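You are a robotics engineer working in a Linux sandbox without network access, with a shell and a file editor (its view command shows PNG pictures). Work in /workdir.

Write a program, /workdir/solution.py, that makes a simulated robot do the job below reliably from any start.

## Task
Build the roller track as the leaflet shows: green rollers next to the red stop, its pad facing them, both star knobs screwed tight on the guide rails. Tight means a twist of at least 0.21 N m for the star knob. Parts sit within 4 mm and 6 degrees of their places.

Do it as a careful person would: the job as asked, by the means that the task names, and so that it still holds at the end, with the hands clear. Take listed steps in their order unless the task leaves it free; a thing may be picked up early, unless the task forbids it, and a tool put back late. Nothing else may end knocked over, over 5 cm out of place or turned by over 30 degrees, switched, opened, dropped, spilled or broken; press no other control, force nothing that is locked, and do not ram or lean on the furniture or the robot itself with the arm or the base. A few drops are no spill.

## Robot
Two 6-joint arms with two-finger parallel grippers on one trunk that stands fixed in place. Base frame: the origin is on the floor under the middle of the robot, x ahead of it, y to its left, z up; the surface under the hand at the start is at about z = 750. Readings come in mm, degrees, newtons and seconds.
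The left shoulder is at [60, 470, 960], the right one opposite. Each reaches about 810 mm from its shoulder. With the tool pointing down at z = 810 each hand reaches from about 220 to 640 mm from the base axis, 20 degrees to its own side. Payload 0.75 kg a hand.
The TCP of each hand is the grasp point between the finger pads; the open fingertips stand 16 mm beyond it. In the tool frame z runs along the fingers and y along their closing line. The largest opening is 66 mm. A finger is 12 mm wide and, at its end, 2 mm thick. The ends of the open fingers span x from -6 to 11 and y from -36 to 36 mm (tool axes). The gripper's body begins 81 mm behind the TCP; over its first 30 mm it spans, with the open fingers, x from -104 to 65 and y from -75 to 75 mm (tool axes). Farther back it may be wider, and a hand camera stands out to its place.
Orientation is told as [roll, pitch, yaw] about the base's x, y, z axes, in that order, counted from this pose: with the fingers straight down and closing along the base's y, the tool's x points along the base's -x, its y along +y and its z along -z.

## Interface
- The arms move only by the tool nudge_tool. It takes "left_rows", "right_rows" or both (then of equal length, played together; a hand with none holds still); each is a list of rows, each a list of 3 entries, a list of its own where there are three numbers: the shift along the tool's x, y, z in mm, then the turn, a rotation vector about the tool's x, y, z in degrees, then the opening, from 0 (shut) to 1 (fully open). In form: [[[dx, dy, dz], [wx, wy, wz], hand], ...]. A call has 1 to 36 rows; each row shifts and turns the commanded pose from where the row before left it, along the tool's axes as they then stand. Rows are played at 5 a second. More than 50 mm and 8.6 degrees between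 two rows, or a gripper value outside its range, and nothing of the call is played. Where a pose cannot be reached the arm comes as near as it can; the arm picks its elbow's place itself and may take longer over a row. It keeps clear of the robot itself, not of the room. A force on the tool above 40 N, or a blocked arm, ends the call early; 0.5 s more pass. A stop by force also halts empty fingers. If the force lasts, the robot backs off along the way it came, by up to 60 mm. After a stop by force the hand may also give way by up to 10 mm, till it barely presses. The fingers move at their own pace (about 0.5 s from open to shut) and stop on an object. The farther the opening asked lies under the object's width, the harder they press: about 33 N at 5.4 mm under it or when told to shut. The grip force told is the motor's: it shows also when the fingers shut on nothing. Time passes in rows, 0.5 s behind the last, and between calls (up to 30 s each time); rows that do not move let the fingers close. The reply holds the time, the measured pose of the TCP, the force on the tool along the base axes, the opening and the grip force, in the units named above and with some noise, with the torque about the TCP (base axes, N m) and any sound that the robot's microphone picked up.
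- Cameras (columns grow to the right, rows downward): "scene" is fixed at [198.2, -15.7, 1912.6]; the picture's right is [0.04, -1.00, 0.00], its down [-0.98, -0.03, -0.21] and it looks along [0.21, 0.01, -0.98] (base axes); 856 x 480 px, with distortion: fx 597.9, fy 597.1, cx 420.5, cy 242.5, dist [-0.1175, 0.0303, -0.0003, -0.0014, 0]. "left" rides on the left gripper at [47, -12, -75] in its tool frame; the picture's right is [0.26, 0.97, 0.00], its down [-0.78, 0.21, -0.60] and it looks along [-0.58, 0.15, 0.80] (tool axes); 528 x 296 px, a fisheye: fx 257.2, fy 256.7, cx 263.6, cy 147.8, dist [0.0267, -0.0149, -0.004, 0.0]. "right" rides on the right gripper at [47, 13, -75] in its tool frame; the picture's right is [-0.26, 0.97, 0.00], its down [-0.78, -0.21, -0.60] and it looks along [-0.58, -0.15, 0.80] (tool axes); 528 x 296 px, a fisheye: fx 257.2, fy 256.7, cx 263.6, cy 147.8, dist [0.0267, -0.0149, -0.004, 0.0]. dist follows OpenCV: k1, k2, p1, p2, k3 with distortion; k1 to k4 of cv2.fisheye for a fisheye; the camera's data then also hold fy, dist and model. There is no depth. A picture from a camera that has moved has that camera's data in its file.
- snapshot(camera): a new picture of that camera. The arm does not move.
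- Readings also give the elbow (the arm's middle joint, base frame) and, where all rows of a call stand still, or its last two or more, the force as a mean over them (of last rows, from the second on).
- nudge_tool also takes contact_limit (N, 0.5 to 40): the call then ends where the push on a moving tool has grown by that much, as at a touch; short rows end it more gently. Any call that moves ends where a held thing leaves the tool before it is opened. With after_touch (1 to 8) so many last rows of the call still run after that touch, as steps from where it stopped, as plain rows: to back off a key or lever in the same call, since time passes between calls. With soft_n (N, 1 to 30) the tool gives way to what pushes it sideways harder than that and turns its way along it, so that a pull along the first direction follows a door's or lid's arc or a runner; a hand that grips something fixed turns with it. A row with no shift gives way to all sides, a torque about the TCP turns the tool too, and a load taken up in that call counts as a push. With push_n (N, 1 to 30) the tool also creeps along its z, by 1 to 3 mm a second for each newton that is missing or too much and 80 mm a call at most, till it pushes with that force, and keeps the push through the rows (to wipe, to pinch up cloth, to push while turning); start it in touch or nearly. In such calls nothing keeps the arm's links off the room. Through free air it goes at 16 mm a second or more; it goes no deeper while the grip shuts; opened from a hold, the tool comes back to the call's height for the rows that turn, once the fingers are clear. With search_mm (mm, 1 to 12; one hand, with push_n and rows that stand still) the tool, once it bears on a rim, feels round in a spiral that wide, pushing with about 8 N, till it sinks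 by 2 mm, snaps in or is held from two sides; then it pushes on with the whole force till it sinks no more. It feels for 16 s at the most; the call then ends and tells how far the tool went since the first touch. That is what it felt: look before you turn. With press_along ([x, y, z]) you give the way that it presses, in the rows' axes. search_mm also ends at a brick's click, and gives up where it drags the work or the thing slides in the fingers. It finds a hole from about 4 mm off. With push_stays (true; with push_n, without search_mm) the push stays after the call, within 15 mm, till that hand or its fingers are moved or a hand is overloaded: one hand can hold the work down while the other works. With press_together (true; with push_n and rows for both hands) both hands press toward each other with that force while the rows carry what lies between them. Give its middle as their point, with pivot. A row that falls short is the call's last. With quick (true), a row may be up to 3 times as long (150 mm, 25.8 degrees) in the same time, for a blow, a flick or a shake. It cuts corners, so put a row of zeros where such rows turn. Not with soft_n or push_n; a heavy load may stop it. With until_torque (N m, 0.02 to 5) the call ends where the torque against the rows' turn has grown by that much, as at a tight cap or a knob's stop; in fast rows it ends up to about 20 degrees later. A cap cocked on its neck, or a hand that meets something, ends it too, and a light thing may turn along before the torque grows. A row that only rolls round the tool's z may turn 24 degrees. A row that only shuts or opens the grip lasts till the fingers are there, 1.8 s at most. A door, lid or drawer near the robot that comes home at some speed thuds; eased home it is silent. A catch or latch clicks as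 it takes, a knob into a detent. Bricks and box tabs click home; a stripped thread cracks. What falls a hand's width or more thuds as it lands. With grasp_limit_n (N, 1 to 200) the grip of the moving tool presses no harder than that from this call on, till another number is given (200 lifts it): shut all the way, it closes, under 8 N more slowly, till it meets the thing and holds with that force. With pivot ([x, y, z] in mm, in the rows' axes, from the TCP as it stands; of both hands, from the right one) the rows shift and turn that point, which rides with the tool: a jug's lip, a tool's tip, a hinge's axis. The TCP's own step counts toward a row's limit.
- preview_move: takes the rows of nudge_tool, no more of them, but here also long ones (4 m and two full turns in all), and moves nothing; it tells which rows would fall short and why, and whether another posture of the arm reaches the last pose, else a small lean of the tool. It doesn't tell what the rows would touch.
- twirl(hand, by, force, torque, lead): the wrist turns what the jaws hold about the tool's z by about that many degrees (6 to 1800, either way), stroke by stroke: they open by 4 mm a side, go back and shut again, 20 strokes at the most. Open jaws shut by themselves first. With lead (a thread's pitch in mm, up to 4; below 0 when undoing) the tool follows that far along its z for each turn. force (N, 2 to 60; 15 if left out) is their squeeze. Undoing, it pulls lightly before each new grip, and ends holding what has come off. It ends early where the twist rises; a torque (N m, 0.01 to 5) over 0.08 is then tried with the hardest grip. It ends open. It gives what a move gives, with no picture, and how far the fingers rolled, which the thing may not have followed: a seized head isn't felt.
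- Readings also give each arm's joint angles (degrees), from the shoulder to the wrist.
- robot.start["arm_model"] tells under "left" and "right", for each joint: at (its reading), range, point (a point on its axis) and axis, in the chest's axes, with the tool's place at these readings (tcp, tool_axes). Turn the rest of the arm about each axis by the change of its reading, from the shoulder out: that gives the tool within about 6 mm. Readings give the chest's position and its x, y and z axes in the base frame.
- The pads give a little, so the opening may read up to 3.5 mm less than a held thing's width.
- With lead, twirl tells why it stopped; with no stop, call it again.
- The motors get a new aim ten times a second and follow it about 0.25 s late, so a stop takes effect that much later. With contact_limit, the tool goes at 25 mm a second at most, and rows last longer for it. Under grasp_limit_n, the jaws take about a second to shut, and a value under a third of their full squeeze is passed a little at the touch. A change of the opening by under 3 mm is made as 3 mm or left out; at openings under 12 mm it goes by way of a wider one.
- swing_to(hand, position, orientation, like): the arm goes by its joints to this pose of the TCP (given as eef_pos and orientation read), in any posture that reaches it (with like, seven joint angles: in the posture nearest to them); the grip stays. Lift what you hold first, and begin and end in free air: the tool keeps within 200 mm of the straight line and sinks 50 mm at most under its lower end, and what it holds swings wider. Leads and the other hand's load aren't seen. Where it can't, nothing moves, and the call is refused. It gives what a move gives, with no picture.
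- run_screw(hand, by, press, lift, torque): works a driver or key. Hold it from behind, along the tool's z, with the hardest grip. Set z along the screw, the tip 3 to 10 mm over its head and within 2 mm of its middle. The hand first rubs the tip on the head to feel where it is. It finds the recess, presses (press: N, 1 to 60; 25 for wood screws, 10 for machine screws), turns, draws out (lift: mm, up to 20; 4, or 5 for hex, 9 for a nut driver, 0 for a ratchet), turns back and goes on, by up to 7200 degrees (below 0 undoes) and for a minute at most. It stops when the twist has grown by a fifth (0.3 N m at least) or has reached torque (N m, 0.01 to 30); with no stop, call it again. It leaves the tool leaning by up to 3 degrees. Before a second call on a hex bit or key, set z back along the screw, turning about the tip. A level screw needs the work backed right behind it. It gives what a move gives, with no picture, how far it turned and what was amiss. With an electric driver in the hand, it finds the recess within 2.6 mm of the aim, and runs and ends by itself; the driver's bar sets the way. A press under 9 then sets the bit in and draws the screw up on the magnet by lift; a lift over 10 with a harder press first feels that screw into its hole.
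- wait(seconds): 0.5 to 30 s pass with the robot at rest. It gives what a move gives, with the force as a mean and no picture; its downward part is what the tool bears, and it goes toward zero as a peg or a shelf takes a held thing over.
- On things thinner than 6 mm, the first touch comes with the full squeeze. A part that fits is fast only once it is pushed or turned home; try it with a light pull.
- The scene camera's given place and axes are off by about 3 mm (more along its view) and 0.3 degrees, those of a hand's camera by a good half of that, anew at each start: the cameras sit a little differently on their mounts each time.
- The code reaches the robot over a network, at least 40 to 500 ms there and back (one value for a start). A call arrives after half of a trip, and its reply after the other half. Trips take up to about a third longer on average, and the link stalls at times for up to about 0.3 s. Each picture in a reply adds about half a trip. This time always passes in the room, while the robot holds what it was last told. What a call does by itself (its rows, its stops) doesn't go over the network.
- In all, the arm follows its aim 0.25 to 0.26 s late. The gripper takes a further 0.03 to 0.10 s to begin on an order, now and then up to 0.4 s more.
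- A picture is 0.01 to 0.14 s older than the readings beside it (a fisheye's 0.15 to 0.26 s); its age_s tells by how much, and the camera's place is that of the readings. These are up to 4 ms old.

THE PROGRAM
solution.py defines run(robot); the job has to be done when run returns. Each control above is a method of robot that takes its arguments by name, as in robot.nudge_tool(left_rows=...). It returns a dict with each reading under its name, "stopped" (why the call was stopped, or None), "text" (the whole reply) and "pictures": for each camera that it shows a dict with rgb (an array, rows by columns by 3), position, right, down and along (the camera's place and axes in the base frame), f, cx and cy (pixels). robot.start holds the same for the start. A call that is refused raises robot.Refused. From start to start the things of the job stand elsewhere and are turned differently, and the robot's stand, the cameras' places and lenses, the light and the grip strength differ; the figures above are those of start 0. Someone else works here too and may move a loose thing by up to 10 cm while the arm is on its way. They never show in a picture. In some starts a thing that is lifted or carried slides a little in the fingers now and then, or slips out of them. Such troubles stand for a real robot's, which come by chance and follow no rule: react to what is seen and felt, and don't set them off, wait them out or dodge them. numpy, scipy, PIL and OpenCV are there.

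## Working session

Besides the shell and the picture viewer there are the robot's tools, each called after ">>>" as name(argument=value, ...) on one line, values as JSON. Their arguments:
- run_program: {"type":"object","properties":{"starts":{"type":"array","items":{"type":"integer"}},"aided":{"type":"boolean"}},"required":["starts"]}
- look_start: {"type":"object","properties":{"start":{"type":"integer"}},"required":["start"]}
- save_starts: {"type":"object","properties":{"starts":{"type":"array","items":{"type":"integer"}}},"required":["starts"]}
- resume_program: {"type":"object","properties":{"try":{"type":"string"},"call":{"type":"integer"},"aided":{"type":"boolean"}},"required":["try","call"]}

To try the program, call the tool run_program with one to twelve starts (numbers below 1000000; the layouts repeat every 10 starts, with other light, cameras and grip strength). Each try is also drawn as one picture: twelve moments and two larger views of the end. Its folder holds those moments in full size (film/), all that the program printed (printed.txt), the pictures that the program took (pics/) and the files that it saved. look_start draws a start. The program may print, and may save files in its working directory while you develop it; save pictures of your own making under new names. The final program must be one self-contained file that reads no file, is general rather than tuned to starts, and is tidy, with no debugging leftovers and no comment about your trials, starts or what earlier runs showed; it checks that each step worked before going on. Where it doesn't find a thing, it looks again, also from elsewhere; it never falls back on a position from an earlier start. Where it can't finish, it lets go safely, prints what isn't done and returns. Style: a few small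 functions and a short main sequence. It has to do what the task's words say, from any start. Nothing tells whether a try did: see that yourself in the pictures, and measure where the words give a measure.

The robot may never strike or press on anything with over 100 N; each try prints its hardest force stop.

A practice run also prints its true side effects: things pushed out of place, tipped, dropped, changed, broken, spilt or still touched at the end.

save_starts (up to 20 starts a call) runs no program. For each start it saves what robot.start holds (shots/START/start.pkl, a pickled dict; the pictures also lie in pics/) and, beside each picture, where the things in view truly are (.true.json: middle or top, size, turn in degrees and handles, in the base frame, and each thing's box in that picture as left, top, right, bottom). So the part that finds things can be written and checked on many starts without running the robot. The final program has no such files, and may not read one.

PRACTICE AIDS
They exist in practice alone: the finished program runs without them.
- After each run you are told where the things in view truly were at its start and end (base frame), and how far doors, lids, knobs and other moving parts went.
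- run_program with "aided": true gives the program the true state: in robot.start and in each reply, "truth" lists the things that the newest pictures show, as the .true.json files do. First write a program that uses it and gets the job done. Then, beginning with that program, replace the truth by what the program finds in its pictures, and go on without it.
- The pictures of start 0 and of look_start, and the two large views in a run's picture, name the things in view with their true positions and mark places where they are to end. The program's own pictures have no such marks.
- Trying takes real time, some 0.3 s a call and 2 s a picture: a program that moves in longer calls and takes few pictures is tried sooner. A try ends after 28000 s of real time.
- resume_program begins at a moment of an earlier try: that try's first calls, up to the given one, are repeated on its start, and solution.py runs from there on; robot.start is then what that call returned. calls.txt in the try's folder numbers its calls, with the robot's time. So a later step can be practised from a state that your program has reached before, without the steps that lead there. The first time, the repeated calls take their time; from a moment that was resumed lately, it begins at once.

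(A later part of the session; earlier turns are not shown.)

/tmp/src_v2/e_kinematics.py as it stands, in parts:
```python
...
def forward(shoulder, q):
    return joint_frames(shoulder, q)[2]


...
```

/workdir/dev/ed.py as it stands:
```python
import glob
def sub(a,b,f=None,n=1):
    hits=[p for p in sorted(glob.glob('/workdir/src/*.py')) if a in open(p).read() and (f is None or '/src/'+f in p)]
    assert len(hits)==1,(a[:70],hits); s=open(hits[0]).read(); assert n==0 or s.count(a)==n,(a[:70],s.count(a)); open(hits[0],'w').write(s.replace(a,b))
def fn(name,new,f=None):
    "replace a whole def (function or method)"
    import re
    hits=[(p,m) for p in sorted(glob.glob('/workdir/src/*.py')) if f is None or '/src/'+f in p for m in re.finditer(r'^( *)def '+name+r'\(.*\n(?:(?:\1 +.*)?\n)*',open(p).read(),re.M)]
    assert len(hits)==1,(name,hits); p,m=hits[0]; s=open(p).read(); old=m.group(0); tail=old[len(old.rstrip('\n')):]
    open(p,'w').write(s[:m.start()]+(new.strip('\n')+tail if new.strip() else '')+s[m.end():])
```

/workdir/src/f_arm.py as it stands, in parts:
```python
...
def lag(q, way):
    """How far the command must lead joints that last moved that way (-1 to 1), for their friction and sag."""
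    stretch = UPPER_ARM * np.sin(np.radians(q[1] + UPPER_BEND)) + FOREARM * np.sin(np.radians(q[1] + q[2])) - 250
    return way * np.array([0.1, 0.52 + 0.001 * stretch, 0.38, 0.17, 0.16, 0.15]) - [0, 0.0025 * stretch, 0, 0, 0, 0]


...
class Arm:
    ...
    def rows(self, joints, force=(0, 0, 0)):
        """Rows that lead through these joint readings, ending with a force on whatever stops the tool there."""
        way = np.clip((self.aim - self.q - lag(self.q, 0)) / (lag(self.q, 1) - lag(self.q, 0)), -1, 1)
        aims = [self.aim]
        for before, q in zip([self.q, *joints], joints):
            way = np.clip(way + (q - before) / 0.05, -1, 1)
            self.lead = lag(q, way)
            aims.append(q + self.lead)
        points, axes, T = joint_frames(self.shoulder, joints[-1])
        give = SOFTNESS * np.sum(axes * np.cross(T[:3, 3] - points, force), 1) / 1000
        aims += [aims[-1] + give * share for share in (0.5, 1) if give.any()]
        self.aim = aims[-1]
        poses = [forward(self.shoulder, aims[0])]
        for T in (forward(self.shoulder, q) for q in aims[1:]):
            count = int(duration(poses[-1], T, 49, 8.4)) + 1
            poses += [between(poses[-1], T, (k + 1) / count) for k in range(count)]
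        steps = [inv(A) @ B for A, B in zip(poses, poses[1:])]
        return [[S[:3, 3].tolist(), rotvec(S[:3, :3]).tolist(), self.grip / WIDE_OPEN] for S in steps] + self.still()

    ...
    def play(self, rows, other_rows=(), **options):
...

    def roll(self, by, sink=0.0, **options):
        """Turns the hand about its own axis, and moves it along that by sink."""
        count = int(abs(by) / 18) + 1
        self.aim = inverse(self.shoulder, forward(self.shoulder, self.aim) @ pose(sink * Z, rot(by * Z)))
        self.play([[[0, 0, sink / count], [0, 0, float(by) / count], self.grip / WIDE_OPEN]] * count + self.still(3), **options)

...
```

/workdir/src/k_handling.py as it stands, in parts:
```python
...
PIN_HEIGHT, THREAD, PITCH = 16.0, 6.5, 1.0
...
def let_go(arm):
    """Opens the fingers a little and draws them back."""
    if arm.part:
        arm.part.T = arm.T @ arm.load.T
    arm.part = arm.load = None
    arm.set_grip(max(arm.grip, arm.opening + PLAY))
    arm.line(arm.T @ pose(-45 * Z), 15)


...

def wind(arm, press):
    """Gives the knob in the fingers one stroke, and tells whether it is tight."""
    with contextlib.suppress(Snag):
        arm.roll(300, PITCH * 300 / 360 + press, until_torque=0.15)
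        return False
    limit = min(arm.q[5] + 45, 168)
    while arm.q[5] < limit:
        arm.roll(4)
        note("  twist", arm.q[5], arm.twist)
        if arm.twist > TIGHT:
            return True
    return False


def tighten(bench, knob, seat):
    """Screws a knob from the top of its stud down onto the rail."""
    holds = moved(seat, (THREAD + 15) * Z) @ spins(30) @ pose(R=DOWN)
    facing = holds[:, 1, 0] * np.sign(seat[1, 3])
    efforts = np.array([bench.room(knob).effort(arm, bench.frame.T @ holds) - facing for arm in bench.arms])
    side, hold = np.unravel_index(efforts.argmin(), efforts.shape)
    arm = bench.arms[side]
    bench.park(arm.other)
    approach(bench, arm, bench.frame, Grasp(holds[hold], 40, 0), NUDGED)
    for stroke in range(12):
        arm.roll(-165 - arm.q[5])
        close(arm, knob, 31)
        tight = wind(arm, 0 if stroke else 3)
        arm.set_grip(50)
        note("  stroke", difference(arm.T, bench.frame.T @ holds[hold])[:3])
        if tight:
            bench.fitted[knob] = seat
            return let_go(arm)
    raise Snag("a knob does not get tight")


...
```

```bash
cd /workdir/dev; ./py <<'E'
L=log('016*')
for i,(n,k,r) in enumerate(L):
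    if 'clock' not in r: continue
    h='left' if 'left_rows' in k else 'right'
    f=[t['centre'] for t in r.get('truth',[]) if 'frame' in t['name']]; kn=[(t['centre'],t['yaw']) for t in r.get('truth',[]) if 'knob' in t['name'] and t['centre'][2]>800]
    rows=k.get(h+'_rows',[]); s=np.sum([x[0] for x in rows],0) if rows else 0
    if 11<=i<=20 or i>=25: print(i,r['clock'],h[0],len(rows),np.round(s,1),r[h+'_eef_pos'],r[h+'_orientation'][:2],r[h+'_force'],r[h+'_opening'],f,kn)
E
```

```text
11 229.6 r 2 [  0.2  -3.1 -10.1] [342.2, 8.9, 869.6] [1.2, -2.2] [13.2, 22.8, -2.5] 31.2 [[422.0, -22.0, 803.0]] [([343.0, 5.0, 859.0], 62.0)]
12 231.7 r 7 [ 4.  -3.5 27.4] [343.0, 9.2, 867.3] [1.7, -2.6] [-6.8, -15.1, 7.9] 31.2 [[422.0, -22.0, 803.0]] [([343.0, 6.0, 857.0], 62.0)]
13 232.9 r 3 [ -1.2   4.5 -17.5] [340.9, 10.2, 870.2] [1.4, -2.4] [-8.0, -14.6, -1.3] 31.2 [[422.0, -22.0, 803.0]] [([341.0, 6.0, 860.0], 62.0)]
14 235.0 r 7 [-0.  -4.9 16.2] [341.0, 9.8, 861.6] [1.4, -2.1] [-5.8, -7.3, 2.4] 31.2 [[422.0, -22.0, 803.0]] [([341.0, 6.0, 851.0], 63.0)]
15 236.4 r 4 [-0.7 -2.5  5.6] [341.2, 9.8, 861.6] [1.4, -2.1] [2.5, 5.0, 10.3] 31.2 [[422.0, -22.0, 803.0]] [([341.0, 6.0, 851.0], 63.0)]
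16 237.5 r 1 [0 0 0] [341.1, 6.8, 856.7] [0.9, -1.9] [2.2, 3.7, 5.1] 41.4 [[422.0, -22.0, 803.0]] [([341.0, 6.0, 851.0], 63.0)]
17 238.9 r 4 [ -1.8   5.9 -69.2] [341.3, 6.7, 905.1] [1.0, -2.0] [-0.3, -1.5, -6.6] 41.4 [[418.0, -25.0, 803.0]] [([337.0, 2.0, 851.0], 65.0)]
18 240.2 r 3 [ 26.2  -4.1 -15.9] [315.2, 8.3, 922.7] [1.2, -2.0] [10.5, 21.9, -1.4] 66.1 [[418.0, -25.0, 803.0]] [([337.0, 2.0, 851.0], 65.0)]
20 245.6 r 21 [ 180.4 -552.7  -97.9] [150.6, -558.5, 1060.9] [1.0, 1.5] [-2.0, 3.8, -7.5] 66.1 [[418.0, -25.0, 803.0]] [([337.0, 2.0, 851.0], 65.0)]
25 253.1 l 3 [ 1.6 -2.1 13.6] [333.0, -0.1, 893.5] [-2.8, 3.1] [1.3, -1.5, 4.1] 50.2 [[418.0, -25.0, 803.0]] [([337.0, 2.0, 851.0], 65.0)]
26 254.6 l 4 [-2.7  1.7 24. ] [332.1, -1.1, 868.9] [-2.5, 3.6] [-0.7, 2.9, 3.8] 50.2 [[418.0, -25.0, 803.0]] [([337.0, 2.0, 851.0], 65.0)]
27 255.7 l 2 [ -2.9  -1.  -15.8] [333.6, 1.2, 866.1] [-2.3, 3.2] [6.0, -8.9, -5.5] 50.2 [[418.0, -25.0, 803.0]] [([337.0, 2.0, 851.0], 65.0)]
28 258.1 l 9 [0. 0. 0.] [334.9, 1.7, 868.5] [3.5, 1.9] [10.5, -18.5, -1.3] 50.2 [[418.0, -25.0, 803.0]] [([337.0, 2.0, 851.0], 65.0)]
29 259.2 l 1 [0 0 0] [333.4, 0.8, 868.6] [3.5, 1.9] [11.0, -17.7, -0.4] 31.9 [[418.0, -25.0, 803.0]] [([337.0, 2.0, 851.0], 65.0)]
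30 266.6 l 20 [0.  0.  3.8] [332.7, 0.7, 867.7] [3.5, -2.2] [-4.8, 5.9, 0.2] 31.9 [[418.0, -24.0, 803.0]] [([337.0, 2.0, 850.0], 126.0)]
31 267.7 l 1 [0 0 0] [333.8, 0.3, 868.0] [3.7, -2.0] [7.9, -13.1, -0.6] 49.8 [[418.0, -24.0, 803.0]] [([337.0, 2.0, 850.0], 126.0)]
32 272.4 l 20 [0. 0. 0.] [334.5, 1.1, 867.8] [3.3, 2.2] [2.7, -6.2, -3.7] 49.8 [[418.0, -24.0, 803.0]] [([337.0, 2.0, 850.0], 126.0)]
33 273.9 l 1 [0 0 0] [333.4, 0.7, 867.8] [3.4, 2.2] [2.1, -3.5, -0.5] 31.2 [[418.0, -24.0, 803.0]] [([337.0, 2.0, 850.0], 126.0)]
34 282.1 l 20 [0.  0.  0.8] [333.3, 0.5, 867.3] [3.6, -1.9] [-2.2, 1.8, -1.6] 31.2 [[418.0, -24.0, 803.0]] [([337.0, 2.0, 849.0], -174.0)]
35 283.2 l 1 [0 0 0] [333.6, 0.9, 867.5] [3.6, -2.0] [-0.1, -1.4, -4.3] 50.2 [[418.0, -24.0, 803.0]] [([337.0, 2.0, 849.0], -174.0)]
36 287.9 l 20 [0. 0. 0.] [334.0, 1.6, 868.6] [3.4, 2.1] [-2.2, 3.0, -4.1] 50.2 [[418.0, -24.0, 803.0]] [([337.0, 2.0, 849.0], -174.0)]
37 289.4 l 1 [0 0 0] [333.2, 1.3, 868.8] [3.4, 2.1] [-4.1, 5.5, -0.2] 31.5 [[418.0, -24.0, 803.0]] [([337.0, 2.0, 849.0], -174.0)]
38 296.1 l 20 [0.  0.  0.8] [332.8, 0.7, 868.0] [3.7, -2.1] [3.2, -6.4, 0.5] 31.5 [[418.0, -24.0, 803.0]] [([337.0, 2.0, 848.0], -113.0)]
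39 297.2 l 1 [0 0 0] [333.7, 0.9, 869.3] [3.8, -2.0] [0.7, -3.3, -2.4] 49.4 [[418.0, -24.0, 803.0]] [([337.0, 2.0, 848.0], -113.0)]
40 301.8 l 20 [0. 0. 0.] [334.9, 0.9, 869.2] [3.3, 2.4] [7.4, -13.6, -1.2] 49.4 [[418.0, -24.0, 803.0]] [([337.0, 2.0, 848.0], -113.0)]
41 302.9 l 1 [0 0 0] [333.6, 0.4, 869.2] [3.4, 2.4] [2.4, -4.9, 0.3] 31.5 [[418.0, -24.0, 803.0]] [([337.0, 2.0, 848.0], -112.0)]
42 309.1 l 20 [0.  0.  0.8] [333.8, 0.6, 868.3] [3.8, -1.8] [0.3, -1.5, -0.4] 31.5 [[418.0, -24.0, 803.0]] [([337.0, 2.0, 848.0], -52.0)]
43 310.2 l 1 [0 0 0] [334.2, 0.8, 868.5] [3.8, -1.8] [1.3, -2.8, -3.1] 49.8 [[418.0, -24.0, 803.0]] [([337.0, 2.0, 848.0], -52.0)]
44 314.8 l 20 [0. 0. 0.] [335.0, 0.9, 870.3] [3.3, 2.3] [-1.7, 1.1, -3.3] 49.8 [[418.0, -24.0, 803.0]] [([337.0, 2.0, 848.0], -52.0)]
45 316.0 l 1 [0 0 0] [333.6, 0.5, 870.6] [3.3, 2.3] [2.3, -4.1, 0.0] 31.5 [[418.0, -24.0, 803.0]] [([337.0, 2.0, 848.0], -51.0)]
46 321.1 l 20 [0.  0.  0.8] [333.6, 0.7, 869.5] [3.8, -1.9] [-1.0, -0.8, 1.3] 31.2 [[418.0, -24.0, 803.0]] [([337.0, 2.0, 847.0], 9.0)]
47 322.1 l 1 [0 0 0] [334.1, 0.9, 869.6] [3.8, -1.8] [1.3, -5.1, -1.9] 50.2 [[418.0, -24.0, 803.0]] [([337.0, 2.0, 847.0], 9.0)]
48 326.8 l 20 [0. 0. 0.] [335.6, -0.2, 872.1] [3.3, 2.7] [6.0, -10.9, 1.1] 50.2 [[418.0, -24.0, 803.0]] [([337.0, 2.0, 847.0], 9.0)]
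49 328.3 l 1 [0 0 0] [334.0, -0.9, 872.2] [3.4, 2.6] [-1.4, 2.2, 0.4] 31.2 [[418.0, -24.0, 803.0]] [([337.0, 2.0, 847.0], 10.0)]
50 334.6 l 20 [0.  0.  0.8] [335.4, 0.3, 871.2] [3.9, -1.6] [6.4, -9.9, -0.2] 31.2 [[418.0, -24.0, 803.0]] [([337.0, 2.0, 846.0], 70.0)]
51 335.6 l 1 [0 0 0] [334.9, 1.1, 871.2] [3.8, -1.7] [-3.1, 6.4, -2.4] 50.2 [[418.0, -24.0, 803.0]] [([337.0, 2.0, 846.0], 70.0)]
52 340.3 l 20 [0. 0. 0.] [335.4, 1.1, 870.8] [3.1, 2.6] [-2.5, 5.1, -2.5] 50.2 [[418.0, -24.0, 803.0]] [([337.0, 2.0, 846.0], 70.0)]
53 341.4 l 1 [0 0 0] [333.5, 0.4, 871.0] [3.3, 2.5] [-2.6, 3.4, 0.6] 31.5 [[418.0, -24.0, 803.0]] [([337.0, 2.0, 846.0], 71.0)]
54 346.0 l 20 [0.  0.  0.8] [334.0, 0.7, 870.5] [3.9, -1.8] [5.7, -9.9, 1.5] 31.5 [[418.0, -24.0, 803.0]] [([337.0, 2.0, 845.0], 131.0)]
55 347.1 l 1 [0 0 0] [334.4, 0.7, 870.6] [4.0, -1.8] [3.4, -5.7, 0.3] 50.5 [[418.0, -24.0, 803.0]] [([337.0, 2.0, 845.0], 131.0)]
56 351.7 l 20 [0. 0. 0.] [335.1, 1.1, 871.5] [3.2, 2.5] [-3.6, 5.4, -2.1] 50.5 [[418.0, -24.0, 803.0]] [([337.0, 2.0, 845.0], 131.0)]
57 352.8 l 1 [0 0 0] [334.0, 0.3, 871.2] [3.3, 2.5] [8.8, -14.6, 2.9] 31.5 [[418.0, -24.0, 803.0]] [([337.0, 3.0, 845.0], 132.0)]
58 354.8 l 20 [0.  0.  0.8] [332.7, 1.0, 871.2] [-2.6, 3.1] [-3.8, 6.4, -0.6] 31.2 [[418.0, -24.0, 803.0]] [([337.0, 3.0, 845.0], 30.0)]
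59 356.3 l 4 [0. 0. 0.] [332.7, 1.0, 871.3] [-2.6, 3.1] [-4.8, 6.4, -0.2] 30.8 [[418.0, -24.0, 803.0]] [([337.0, 3.0, 845.0], 30.0)]
60 357.7 l 4 [0. 0. 0.] [332.8, 1.0, 871.3] [-2.8, 3.1] [1.8, -6.1, 0.9] 30.8 [[418.0, -24.0, 803.0]] [([337.0, 3.0, 845.0], 27.0)]
61 359.0 l 1 [0 0 0] [332.5, 1.4, 871.3] [-2.8, 3.0] [-0.2, 0.1, 0.7] 49.8 [[418.0, -24.0, 803.0]] [([337.0, 3.0, 845.0], 27.0)]
62 359.9 l 1 [0 0 0] [332.6, 1.4, 871.3] [-2.8, 3.0] [0.0, 0.3, 0.1] 60.0 [[418.0, -24.0, 803.0]] [([337.0, 3.0, 845.0], 27.0)]
63 361.6 l 5 [  1.8  -4.3 -61.5] [333.2, 1.8, 919.4] [-3.0, 2.9] [2.0, -2.5, -6.6] 60.0 [[418.0, -24.0, 803.0]] [([337.0, 3.0, 845.0], 27.0)]
```

```bash
cd /workdir/dev; python3 - <<'E'
from ed import *
sub('''        aims = [self.aim]
        for before''','''        aims = []
        for before''')
sub('''        aims += [aims[-1] + give * share for share in (0.5, 1) if give.any()]
        self.aim = aims[-1]
        poses = [forward(self.shoulder, aims[0])]
        for T in (forward(self.shoulder, q) for q in aims[1:]):
''','''        return self.aim_at(aims + [aims[-1] + give * share for share in (0.5, 1) if give.any()])

    def aim_at(self, aims):
        """Rows that take the command through these joint angles."""
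        poses, self.aim = [forward(self.shoulder, self.aim)], aims[-1]
        for T in (forward(self.shoulder, q) for q in aims):
''')
sub('''    def roll(self, by''','''    def relax(self):
        """Stops pressing on what the hand touches."""
        self.play(self.aim_at([self.q + lag(self.q, 0)]))

    def roll(self, by''')
sub('''    arm.part = arm.load = None
''','''    arm.part = arm.load = None
    arm.relax()
''')
sub('def wind(arm, press):','def wind(arm):')
sub('PITCH * 300 / 360 + press','PITCH * 300 / 360')
sub('wind(arm, 0 if stroke else 3)','wind(arm)')
sub('(THREAD + 15) * Z','(THREAD + 13) * Z')
sub('''    for stroke in range(12):
        arm.roll(-165''','''    arm.relax()
    for _ in range(12):
        arm.roll(-165''')
sub('arm.roll(4)','arm.roll(3)')
E
./go 11
```

```text
(no output)
```

>>> run_program(starts=[30,31,32,33,34,55,36,37,38,39], aided=true)

```text
start 30: the program ran to its end; ended at 1054 s after 566 calls; force stops 0; side effects: none; picture: runs/017_start30/film.png
truly, at the start (base frame, mm): blue track frame middle [425.0, -20.0, 803.0], turned -90.0 degrees; steel roller middle [365.0, 244.0, 777.0], turned -90.0 degrees; steel roller middle [365.0, 374.0, 777.0], turned -90.0 degrees; steel roller middle [525.0, 244.0, 777.0], turned -90.0 degrees; steel roller middle [499.0, 428.0, 777.0], turned 12.0 degrees; green brake roller middle [365.0, 309.0, 777.0], turned -90.0 degrees; green brake roller middle [525.0, 309.0, 777.0], turned -90.0 degrees; red end stop middle [538.0, -445.0, 792.0], turned -60.0 degrees; yellow guide rail middle [445.0, -256.0, 772.0], turned -180.0 degrees; yellow guide rail middle [445.0, -322.0, 772.0], turned -180.0 degrees; star knob middle [325.0, -410.0, 775.0],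 turned 90.0 degrees; star knob middle [331.0, -489.0, 766.0], turned -6.0 degrees; roller track board middle [445.0, -20.0, 762.0], turned -90.0 degrees
truly, at the end (base frame, mm): blue track frame middle [406.0, -25.0, 803.0], turned -91.0 degrees; steel roller middle [407.0, -31.0, 805.0], turned -91.0 degrees; steel roller middle [408.0, 73.0, 805.0], turned 89.0 degrees; steel roller middle [408.0, 20.0, 805.0], turned -91.0 degrees; steel roller middle [410.0, 125.0, 805.0], turned -91.0 degrees; green brake roller middle [404.0, -135.0, 805.0], turned -91.0 degrees; green brake roller middle [406.0, -83.0, 805.0], turned -91.0 degrees; red end stop middle [404.0, -177.0, 822.0], turned -91.0 degrees; yellow guide rail middle [325.0, -25.0, 822.0], turned -91.0 degrees; yellow guide rail middle [486.0, -26.0, 822.0], turned -91.0 degrees; star knob middle [486.0, 3.0, 845.0], turned -44.0 degrees; star knob middle [326.0, 6.0, 845.0], turned 91.0 degrees
truly, parts that move: middle left locker door turns from 0 (shut) to 100 (open) degrees: 0 at the start, 0 to 0 on the way, 0 at the end

start 31: the program ran to its end; ended at 1088 s after 587 calls; force stops 0; side effects: none; picture: runs/017_start31/film.png
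truly, at the start (base frame, mm): blue track frame middle [521.0, 4.0, 803.0], turned 81.0 degrees; steel roller middle [465.0, 244.0, 777.0], turned -90.0 degrees; steel roller middle [471.0, 571.0, 765.0], turned -114.0 degrees; steel roller middle [625.0, 244.0, 777.0], turned -90.0 degrees; steel roller middle [549.0, 491.0, 765.0], turned -53.0 degrees; green brake roller middle [465.0, 309.0, 777.0], turned -90.0 degrees; green brake roller middle [625.0, 309.0, 777.0], turned -90.0 degrees; red end stop middle [627.0, -478.0, 780.0], turned -95.0 degrees; yellow guide rail middle [545.0, -256.0, 772.0], turned -180.0 degrees; yellow guide rail middle [545.0, -322.0, 772.0], turned -180.0 degrees; star knob middle [460.0, -373.0, 775.0], turned 1.0 degrees; star knob middle [485.0, -446.0, 775.0], turned 0.0 degrees; roller track board middle [545.0, -20.0, 762.0], turned -90.0 degrees
truly, at the end (base frame, mm): blue track frame middle [506.0, 4.0, 803.0], turned 80.0 degrees; steel roller middle [482.0, -144.0, 805.0], turned 80.0 degrees; steel roller middle [508.0, 10.0, 805.0], turned 80.0 degrees; steel roller middle [490.0, -93.0, 805.0], turned 80.0 degrees; steel roller middle [499.0, -42.0, 805.0], turned -100.0 degrees; green brake roller middle [517.0, 61.0, 805.0], turned -99.0 degrees; green brake roller middle [525.0, 113.0, 805.0], turned -100.0 degrees; red end stop middle [532.0, 154.0, 822.0], turned 81.0 degrees; yellow guide rail middle [428.0, 18.0, 822.0], turned 80.0 degrees; yellow guide rail middle [585.0, -9.0, 822.0], turned 80.0 degrees; star knob middle [579.0, -39.0, 845.0], turned 144.0 degrees; star knob middle [422.0, -12.0, 845.0], turned -46.0 degrees

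start 32: the program ran to its end; ended at 1511 s after 795 calls; force stops 0; side effects: none; picture: runs/017_start32/film.png
truly, at the start (base frame, mm): blue track frame middle [442.0, 42.0, 803.0], turned -55.0 degrees; steel roller middle [365.0, 294.0, 777.0], turned -90.0 degrees; steel roller middle [368.0, 483.0, 776.0], turned 150.0 degrees; steel roller middle [525.0, 295.0, 777.0], turned -90.0 degrees; steel roller middle [525.0, 425.0, 777.0], turned -90.0 degrees; green brake roller middle [365.0, 359.0, 777.0], turned -90.0 degrees; green brake roller middle [525.0, 360.0, 777.0], turned -90.0 degrees; red end stop middle [526.0, -476.0, 766.0], turned 90.0 degrees; yellow guide rail middle [445.0, -206.0, 772.0], turned -180.0 degrees; yellow guide rail middle [445.0, -272.0, 772.0], turned -180.0 degrees; star knob middle [321.0, -472.0, 763.0], turned 51.0 degrees; star knob middle [374.0, -325.0, 775.0], turned 147.0 degrees; roller track board middle [445.0, 30.0, 762.0], turned -90.0 degrees
truly, at the end (base frame, mm): blue track frame middle [439.0, 45.0, 803.0], turned -55.0 degrees; steel roller middle [441.0, 40.0, 805.0], turned -55.0 degrees; steel roller middle [351.0, 167.0, 805.0], turned 125.0 degrees; steel roller middle [412.0, 82.0, 805.0], turned 125.0 degrees; steel roller middle [381.0, 125.0, 805.0], turned 125.0 degrees; green brake roller middle [501.0, -45.0, 805.0], turned -55.0 degrees; green brake roller middle [473.0, -2.0, 805.0], turned 125.0 degrees; red end stop middle [526.0, -79.0, 822.0], turned -55.0 degrees; yellow guide rail middle [374.0, 0.0, 822.0], turned -55.0 degrees; yellow guide rail middle [504.0, 91.0, 822.0], turned -55.0 degrees; star knob middle [356.0, 24.0, 845.0], turned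 -12.0 degrees; star knob middle [487.0, 116.0, 845.0], turned 9.0 degrees
truly, parts that move: bottom left locker door turns from 0 (shut) to 100 (open) degrees: 0 at the start, 0 to 0 on the way, 0 at the end; middle left locker door turns from 0 (shut) to 100 (open) degrees: 0 at the start, 0 to 0 on the way, 0 at the end

start 33: the program ran to its end; ended at 1025 s after 551 calls; force stops 0; side effects: none; picture: runs/017_start33/film.png
truly, at the start (base frame, mm): blue track frame middle [561.0, 34.0, 803.0], turned 79.0 degrees; steel roller middle [465.0, 294.0, 777.0], turned -90.0 degrees; steel roller middle [504.0, 477.0, 777.0], turned -89.0 degrees; steel roller middle [625.0, 294.0, 777.0], turned -90.0 degrees; steel roller middle [694.0, 469.0, 777.0], turned 3.0 degrees; green brake roller middle [465.0, 359.0, 777.0], turned -90.0 degrees; green brake roller middle [625.0, 359.0, 777.0], turned -90.0 degrees; red end stop middle [700.0, -321.0, 792.0], turned -89.0 degrees; yellow guide rail middle [545.0, -206.0, 772.0], turned -180.0 degrees; yellow guide rail middle [545.0, -272.0, 772.0], turned -180.0 degrees; star knob middle [432.0, -392.0, 775.0], turned 126.0 degrees; star knob middle [493.0, -330.0, 775.0], turned 3.0 degrees; roller track board middle [545.0, 30.0, 762.0], turned -90.0 degrees
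truly, at the end (base frame, mm): blue track frame middle [544.0, 32.0, 803.0], turned 79.0 degrees; steel roller middle [516.0, -115.0, 805.0], turned -101.0 degrees; steel roller middle [536.0, -13.0, 805.0], turned 79.0 degrees; steel roller middle [526.0, -64.0, 805.0], turned 79.0 degrees; steel roller middle [546.0, 38.0, 805.0], turned 79.0 degrees; green brake roller middle [556.0, 89.0, 805.0], turned -101.0 degrees; green brake roller middle [567.0, 140.0, 805.0], turned -101.0 degrees; red end stop middle [573.0, 181.0, 822.0], turned 78.0 degrees; yellow guide rail middle [465.0, 48.0, 822.0], turned 79.0 degrees; yellow guide rail middle [623.0, 17.0, 822.0], turned 79.0 degrees; star knob middle [460.0, 18.0, 845.0], turned -5.0 degrees; star knob middle [616.0, -13.0, 845.0], turned -42.0 degrees

start 34: the program ran to its end; ended at 1154 s after 601 calls; force stops 0; side effects: none; picture: runs/017_start34/film.png
truly, at the start (base frame, mm): blue track frame middle [474.0, -40.0, 803.0], turned -89.0 degrees; steel roller middle [365.0, 244.0, 777.0], turned -90.0 degrees; steel roller middle [466.0, 522.0, 765.0], turned 59.0 degrees; steel roller middle [525.0, 244.0, 777.0], turned -90.0 degrees; steel roller middle [569.0, 561.0, 765.0], turned -73.0 degrees; green brake roller middle [365.0, 309.0, 777.0], turned -90.0 degrees; green brake roller middle [525.0, 309.0, 777.0], turned -90.0 degrees; red end stop middle [562.0, -516.0, 760.0], turned 98.0 degrees; yellow guide rail middle [445.0, -256.0, 772.0], turned -180.0 degrees; yellow guide rail middle [445.0, -322.0, 772.0], turned -180.0 degrees; star knob middle [275.0, -362.0, 775.0], turned 2.0 degrees; star knob middle [366.0, -432.0, 775.0], turned -128.0 degrees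; roller track board middle [445.0, -20.0, 762.0], turned -90.0 degrees
truly, at the end (base frame, mm): blue track frame middle [454.0, -42.0, 803.0], turned -90.0 degrees; steel roller middle [456.0, -47.0, 805.0], turned 90.0 degrees; steel roller middle [455.0, 56.0, 805.0], turned -90.0 degrees; steel roller middle [455.0, 4.0, 805.0], turned -90.0 degrees; steel roller middle [452.0, 109.0, 805.0], turned -90.0 degrees; green brake roller middle [454.0, -151.0, 805.0], turned -90.0 degrees; green brake roller middle [456.0, -100.0, 805.0], turned 90.0 degrees; red end stop middle [455.0, -194.0, 822.0], turned -90.0 degrees; yellow guide rail middle [535.0, -41.0, 822.0], turned -90.0 degrees; yellow guide rail middle [374.0, -43.0, 822.0], turned -90.0 degrees; star knob middle [534.0, -11.0, 845.0], turned 152.0 degrees; star knob middle [374.0, -12.0, 845.0], turned -149.0 degrees
truly, parts that move: middle left locker door turns from 0 (shut) to 100 (open) degrees: 0 at the start, 0 to 0 on the way, 0 at the end; bottom left locker door turns from 0 (shut) to 100 (open) degrees: 0 at the start, 0 to 0 on the way, 0 at the end

start 55: the program ran to its end; ended at 1130 s after 576 calls; force stops 0; side effects: none; picture: runs/017_start55/film.png
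truly, at the start (base frame, mm): blue track frame middle [425.0, -20.0, 803.0], turned -90.0 degrees; steel roller middle [291.0, 149.0, 777.0], turned -1.0 degrees; steel roller middle [365.0, 374.0, 777.0], turned -90.0 degrees; steel roller middle [525.0, 244.0, 777.0], turned -90.0 degrees; steel roller middle [525.0, 374.0, 777.0], turned -90.0 degrees; green brake roller middle [365.0, 309.0, 777.0], turned -90.0 degrees; green brake roller middle [525.0, 309.0, 777.0], turned -90.0 degrees; red end stop middle [605.0, -397.0, 792.0], turned 66.0 degrees; yellow guide rail middle [445.0, -256.0, 772.0], turned -180.0 degrees; yellow guide rail middle [445.0, -322.0, 772.0], turned -180.0 degrees; star knob middle [318.0, -444.0, 775.0], turned 165.0 degrees; star knob middle [393.0, -383.0, 775.0], turned 24.0 degrees; roller track board middle [445.0, -20.0, 762.0], turned -90.0 degrees
truly, at the end (base frame, mm): blue track frame middle [408.0, -23.0, 803.0], turned -90.0 degrees; steel roller middle [408.0, -29.0, 805.0], turned 90.0 degrees; steel roller middle [411.0, 76.0, 805.0], turned 90.0 degrees; steel roller middle [410.0, 23.0, 805.0], turned -90.0 degrees; steel roller middle [409.0, 128.0, 805.0], turned -90.0 degrees; green brake roller middle [409.0, -133.0, 805.0], turned 90.0 degrees; green brake roller middle [408.0, -81.0, 805.0], turned -90.0 degrees; red end stop middle [408.0, -174.0, 822.0], turned -90.0 degrees; yellow guide rail middle [329.0, -22.0, 822.0], turned -90.0 degrees; yellow guide rail middle [488.0, -24.0, 822.0], turned -90.0 degrees; star knob middle [329.0, 8.0, 845.0], turned 91.0 degrees; star knob middle [489.0, 7.0, 845.0], turned -91.0 degrees
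truly, parts that move: middle left locker door turns from 0 (shut) to 100 (open) degrees: 0 at the start, 0 to 0 on the way, 0 at the end

start 36: the program ran to its end; ended at 903 s after 508 calls; force stops 0; side effects: none; picture: runs/017_start36/film.png
truly, at the start (base frame, mm): blue track frame middle [425.0, 30.0, 803.0], turned -90.0 degrees; steel roller middle [365.0, 294.0, 777.0], turned -90.0 degrees; steel roller middle [373.0, 563.0, 765.0], turned 97.0 degrees; steel roller middle [525.0, 294.0, 777.0], turned -90.0 degrees; steel roller middle [525.0, 424.0, 777.0], turned -90.0 degrees; green brake roller middle [365.0, 359.0, 777.0], turned -90.0 degrees; green brake roller middle [525.0, 359.0, 777.0], turned -90.0 degrees; red end stop middle [596.0, -413.0, 792.0], turned -172.0 degrees; yellow guide rail middle [445.0, -206.0, 772.0], turned -180.0 degrees; yellow guide rail middle [445.0, -272.0, 772.0], turned -180.0 degrees; star knob middle [305.0, -401.0, 775.0], turned -161.0 degrees; star knob middle [399.0, -321.0, 775.0], turned -83.0 degrees; roller track board middle [445.0, 30.0, 762.0], turned -90.0 degrees
truly, at the end (base frame, mm): blue track frame middle [408.0, 28.0, 803.0], turned -91.0 degrees; steel roller middle [409.0, 23.0, 805.0], turned 89.0 degrees; steel roller middle [411.0, 178.0, 805.0], turned 89.0 degrees; steel roller middle [408.0, 74.0, 805.0], turned -91.0 degrees; steel roller middle [410.0, 126.0, 805.0], turned -91.0 degrees; green brake roller middle [407.0, -82.0, 805.0], turned 89.0 degrees; green brake roller middle [408.0, -30.0, 805.0], turned -91.0 degrees; red end stop middle [406.0, -124.0, 822.0], turned -91.0 degrees; yellow guide rail middle [327.0, 29.0, 822.0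], turned -91.0 degrees; yellow guide rail middle [487.0, 26.0, 822.0], turned -91.0 degrees; star knob middle [328.0, 59.0, 845.0], turned 140.0 degrees; star knob middle [488.0, 57.0, 845.0], turned -167.0 degrees

start 37: the program ran to its end; ended at 1412 s after 709 calls; force stops 3, the hardest at 44 N; side effects: none; picture: runs/017_start37/film.png
truly, at the start (base frame, mm): blue track frame middle [425.0, -20.0, 803.0], turned -90.0 degrees; steel roller middle [365.0, 244.0, 777.0], turned -90.0 degrees; steel roller middle [365.0, 374.0, 777.0], turned -90.0 degrees; steel roller middle [596.0, 159.0, 777.0], turned 173.0 degrees; steel roller middle [525.0, 374.0, 777.0], turned -90.0 degrees; green brake roller middle [365.0, 309.0, 777.0], turned -90.0 degrees; green brake roller middle [525.0, 309.0, 777.0], turned -90.0 degrees; red end stop middle [515.0, -401.0, 792.0], turned -90.0 degrees; yellow guide rail middle [445.0, -256.0, 772.0], turned -180.0 degrees; yellow guide rail middle [445.0, -322.0, 772.0], turned -180.0 degrees; star knob middle [268.0, -465.0, 775.0], turned 146.0 degrees; star knob middle [335.0, -392.0, 775.0], turned 92.0 degrees; roller track board middle [445.0, -20.0, 762.0], turned -90.0 degrees
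truly, at the end (base frame, mm): blue track frame middle [410.0, -25.0, 803.0], turned -91.0 degrees; steel roller middle [409.0, -31.0, 805.0], turned -91.0 degrees; steel roller middle [412.0, 73.0, 805.0], turned 89.0 degrees; steel roller middle [412.0, 21.0, 805.0], turned 89.0 degrees; steel roller middle [410.0, 125.0, 805.0], turned -91.0 degrees; green brake roller middle [409.0, -134.0, 805.0], turned 89.0 degrees; green brake roller middle [410.0, -82.0, 805.0], turned -91.0 degrees; red end stop middle [410.0, -177.0, 822.0], turned -90.0 degrees; yellow guide rail middle [490.0, -26.0, 822.0], turned -91.0 degrees; yellow guide rail middle [330.0, -24.0, 822.0], turned -91.0 degrees; star knob middle [330.0, 6.0, 845.0], turned 25.0 degrees; star knob middle [490.0, 4.0, 845.0], turned -79.0 degrees

start 38: the program ran to its end; ended at 1322 s after 609 calls; force stops 1, the hardest at 40 N; side effects: none; picture: runs/017_start38/film.png
truly, at the start (base frame, mm): blue track frame middle [487.0, 64.0, 803.0], turned 87.0 degrees; steel roller middle [365.0, 294.0, 777.0], turned -90.0 degrees; steel roller middle [405.0, 587.0, 765.0], turned -125.0 degrees; steel roller middle [525.0, 295.0, 777.0], turned -90.0 degrees; steel roller middle [575.0, 585.0, 765.0], turned -125.0 degrees; green brake roller middle [365.0, 359.0, 777.0], turned -90.0 degrees; green brake roller middle [525.0, 360.0, 777.0], turned -90.0 degrees; red end stop middle [461.0, -436.0, 780.0], turned -81.0 degrees; yellow guide rail middle [445.0, -206.0, 772.0], turned -180.0 degrees; yellow guide rail middle [445.0, -272.0, 772.0], turned -180.0 degrees; star knob middle [357.0, -491.0, 763.0], turned 107.0 degrees; star knob middle [379.0, -344.0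, 775.0], turned -126.0 degrees; roller track board middle [445.0, 30.0, 762.0], turned -90.0 degrees; leaflet middle [773.0, -35.0, 883.0], turned -97.0 degrees
truly, at the end (base frame, mm): blue track frame middle [469.0, 61.0, 803.0], turned 87.0 degrees; steel roller middle [463.0, -88.0, 805.0], turned 87.0 degrees; steel roller middle [468.0, 15.0, 805.0], turned 87.0 degrees; steel roller middle [466.0, -37.0, 805.0], turned -93.0 degrees; steel roller middle [471.0, 67.0, 805.0], turned -93.0 degrees; green brake roller middle [474.0, 119.0, 805.0], turned 87.0 degrees; green brake roller middle [476.0, 171.0, 805.0], turned -93.0 degrees; red end stop middle [478.0, 213.0, 822.0], turned 87.0 degrees; yellow guide rail middle [390.0, 66.0, 822.0], turned 87.0 degrees; yellow guide rail middle [550.0, 57.0, 822.0], turned 87.0 degrees; star knob middle [388.0, 35.0, 845.0], turned 89.0 degrees; star knob middle [548.0, 27.0, 845.0], turned 145.0 degrees
truly, parts that move: bottom left locker door turns from 0 (shut) to 100 (open) degrees: 0 at the start, 0 to 0 on the way, 0 at the end; middle left locker door turns from 0 (shut) to 100 (open) degrees: 0 at the start, 0 to 0 on the way, 0 at the end

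start 39: the program ran to its end; ended at 1231 s after 623 calls; force stops 0; side effects: none; picture: runs/017_start39/film.png
truly, at the start (base frame, mm): blue track frame middle [404.0, -24.0, 803.0], turned 80.0 degrees; steel roller middle [365.0, 244.0, 777.0], turned -90.0 degrees; steel roller middle [326.0, 512.0, 765.0], turned -91.0 degrees; steel roller middle [525.0, 244.0, 777.0], turned -90.0 degrees; steel roller middle [596.0, 441.0, 775.0], turned 9.0 degrees; green brake roller middle [365.0, 309.0, 777.0], turned -90.0 degrees; green brake roller middle [520.0, 344.0, 777.0], turned 3.0 degrees; red end stop middle [527.0, -457.0, 792.0], turned -56.0 degrees; yellow guide rail middle [445.0, -256.0, 772.0], turned -180.0 degrees; yellow guide rail middle [445.0, -322.0, 772.0], turned -180.0 degrees; star knob middle [288.0, -467.0, 775.0], turned 64.0 degrees; star knob middle [409.0, -479.0, 763.0], turned -53.0 degrees; roller track board middle [445.0, -20.0, 762.0], turned -90.0 degrees
truly, at the end (base frame, mm): blue track frame middle [382.0, -29.0, 803.0], turned 80.0 degrees; steel roller middle [356.0, -176.0, 805.0], turned 80.0 degrees; steel roller middle [385.0, -23.0, 805.0], turned 80.0 degrees; steel roller middle [366.0, -125.0, 805.0], turned -100.0 degrees; steel roller middle [376.0, -74.0, 805.0], turned 80.0 degrees; green brake roller middle [393.0, 29.0, 805.0], turned 80.0 degrees; green brake roller middle [403.0, 80.0, 805.0], turned 80.0 degrees; red end stop middle [408.0, 121.0, 822.0], turned 80.0 degrees; yellow guide rail middle [462.0, -42.0, 822.0], turned 80.0 degrees; yellow guide rail middle [304.0, -14.0, 822.0], turned 80.0 degrees; star knob middle [298.0, -44.0, 845.0], turned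 20.0 degrees; star knob middle [456.0, -73.0, 845.0], turned 12.0 degrees
truly, parts that move: middle left locker door turns from 0 (shut) to 100 (open) degrees: 0 at the start, 0 to 0 on the way, 0 at the end
```

```bash
cd /workdir; cp -r src /tmp/src_v3; for d in runs/017*; do echo == $d; cat $d/printed.txt | head -3; grep -E "SNAG|STOPPED|Trace|Error|UNDONE" $d/notes.txt | grep -v "torque grew" | grep -v "SNAG stopped" | cut -c1-170; grep -E "twist" $d/notes.txt | awk '{printf "%s:%s ", $1,$4}'; echo; echo taps $(grep -c " tap " $d/notes.txt); done; du -sh runs; df -h /workdir | tail -1
```

```text
== runs/017_start30
100 SNAG the part is not plainly in its place
477 SNAG the part is not plainly in its place
536 UNDONE []
445:0.18 446:0.29 447:0.41 448:0.46 449:0.48 530:0.07 531:0.44 532:0.50 
taps 6
== runs/017_start31
276 SNAG the part is not plainly in its place
555 UNDONE []
474:0.16 475:0.41 476:0.39 477:0.40 478:0.50 549:-0.10 550:0.31 551:0.53 
taps 8
== runs/017_start32
404 SNAG left hand out of reach, approached as far as the arm can
446 STOPPED nudge_tool stopped in row 4 (left hand): the held thing left the tool; the commanded pose is now the measured one
476 STOPPED nudge_tool stopped in row 4 (left hand): the held thing left the tool; the commanded pose is now the measured one
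523 SNAG knob
538 SNAG knob
553 SNAG knob
646 SNAG left hand out of reach, approached as far as the arm can
682 SNAG left hand out of reach, approached as far as the arm can
717 SNAG left hand out of reach, approached as far as the arm can
752 SNAG left hand out of reach, approached as far as the arm can
782 SNAG left hand out of reach, approached as far as the arm can
795 UNDONE ['knob']
795 Traceback (most recent call last):
KeyError: 'clock'
396:0.16 397:0.43 398:0.43 399:0.42 400:0.44 401:0.46 402:0.48 403:0.49 431:0.03 432:0.27 433:0.35 434:0.41 435:0.45 436:0.38 437:0.19 438:0.22 439:0.25 440:0.29 441:0.35 442:-0.01 443:-0.03 444:0.10 445:0.13 470:0.13 471:0.14 472:0.13 473:0.20 474:-0.10 475:-0.01 504:0.05 505:0.45 506:0.49 644:0.12 645:0.51 676:0.14 677:0.29 678:0.37 679:0.43 680:0.46 681:0.53 710:0.19 711:0.41 712:0.39 713:0.45 714:0.44 715:0.47 716:0.50 745:0.23 746:0.34 747:0.42 748:0.45 749:0.46 750:0.47 751:0.54 776:0.11 777:0.34 778:0.41 779:0.42 780:0.47 781:0.53 
taps 12
== runs/017_start33
517 UNDONE []
435:0.16 436:0.33 437:0.32 438:0.39 439:0.44 440:0.46 441:0.51 511:-0.17 512:0.35 513:0.59 
taps 7
== runs/017_start34
134 SNAG the part is not plainly in its place
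568 UNDONE []
474:0.10 475:0.32 476:0.43 477:0.35 478:0.29 479:0.33 480:0.36 481:0.39 482:0.38 483:0.29 484:0.28 485:0.22 486:0.33 487:0.46 488:0.49 555:0.21 556:0.28 557:0.24 558:0.24 559:0.24 560:0.28 561:0.32 562:0.45 563:0.43 564:0.49 
taps 7
== runs/017_start36
104 SNAG steel
477 UNDONE []
397:0.21 398:0.30 399:0.32 400:0.31 401:0.38 402:0.46 403:0.44 404:0.58 470:-0.13 471:0.31 472:0.45 473:0.56 
taps 6
== runs/017_start37
114 SNAG the part is not plainly in its place
126 SNAG steel
138 SNAG steel
150 SNAG steel
162 SNAG steel
174 SNAG steel
188 SNAG steel
268 STOPPED nudge_tool stopped in row 5 (left hand): the force on the tool passed its limit at 40 N (the readings are from after the stop); the commanded pose is now the 
271 STOPPED nudge_tool stopped in row 4 (left hand): the force on the tool passed its limit at 40 N (the readings are from after the stop); the commanded pose is now the 
509 STOPPED nudge_tool stopped in row 9 (right hand): the force on the tool passed its limit at 44 N (the readings are from after the stop); the commanded pose is now the
676 UNDONE []
595:0.19 596:0.31 597:0.33 598:0.36 599:0.42 600:0.43 601:0.50 670:0.02 671:0.35 672:0.65 
taps 38
== runs/017_start38
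262 STOPPED nudge_tool stopped in row 13 (right hand): the force on the tool passed its limit at 40 N (the readings are from after the stop); the commanded pose is now th
576 UNDONE []
450:0.15 451:0.28 452:0.41 453:0.46 454:0.45 455:0.61 569:0.06 570:0.38 571:0.40 572:0.51 
taps 8
== runs/017_start39
362 STOPPED nudge_tool stopped in row 4 (right hand): the held thing left the tool; the commanded pose is now the measured one
485 SNAG right hand out of reach, approached as far as the arm can
590 UNDONE []
476:0.12 477:0.43 478:0.42 479:0.33 480:0.33 481:0.09 482:0.31 483:0.38 484:0.48 515:0.06 516:0.48 517:0.55 581:0.11 582:0.28 583:0.43 584:0.42 585:0.45 586:0.49 
taps 7
== runs/017_start55
76 SNAG the part is not plainly in its place
142 STOPPED nudge_tool stopped in row 3 (left hand): the held thing left the tool; the commanded pose is now the measured one
166 STOPPED nudge_tool stopped in row 4 (left hand): the held thing left the tool; the commanded pose is now the measured one
544 UNDONE []
464:0.11 465:0.32 466:0.20 467:0.28 468:0.34 469:0.41 470:0.44 471:0.49 537:0.06 538:0.35 539:0.40 540:0.49 
taps 22
1.6G	runs
/dev/vda        252G  3.5G   78G   5% /
```

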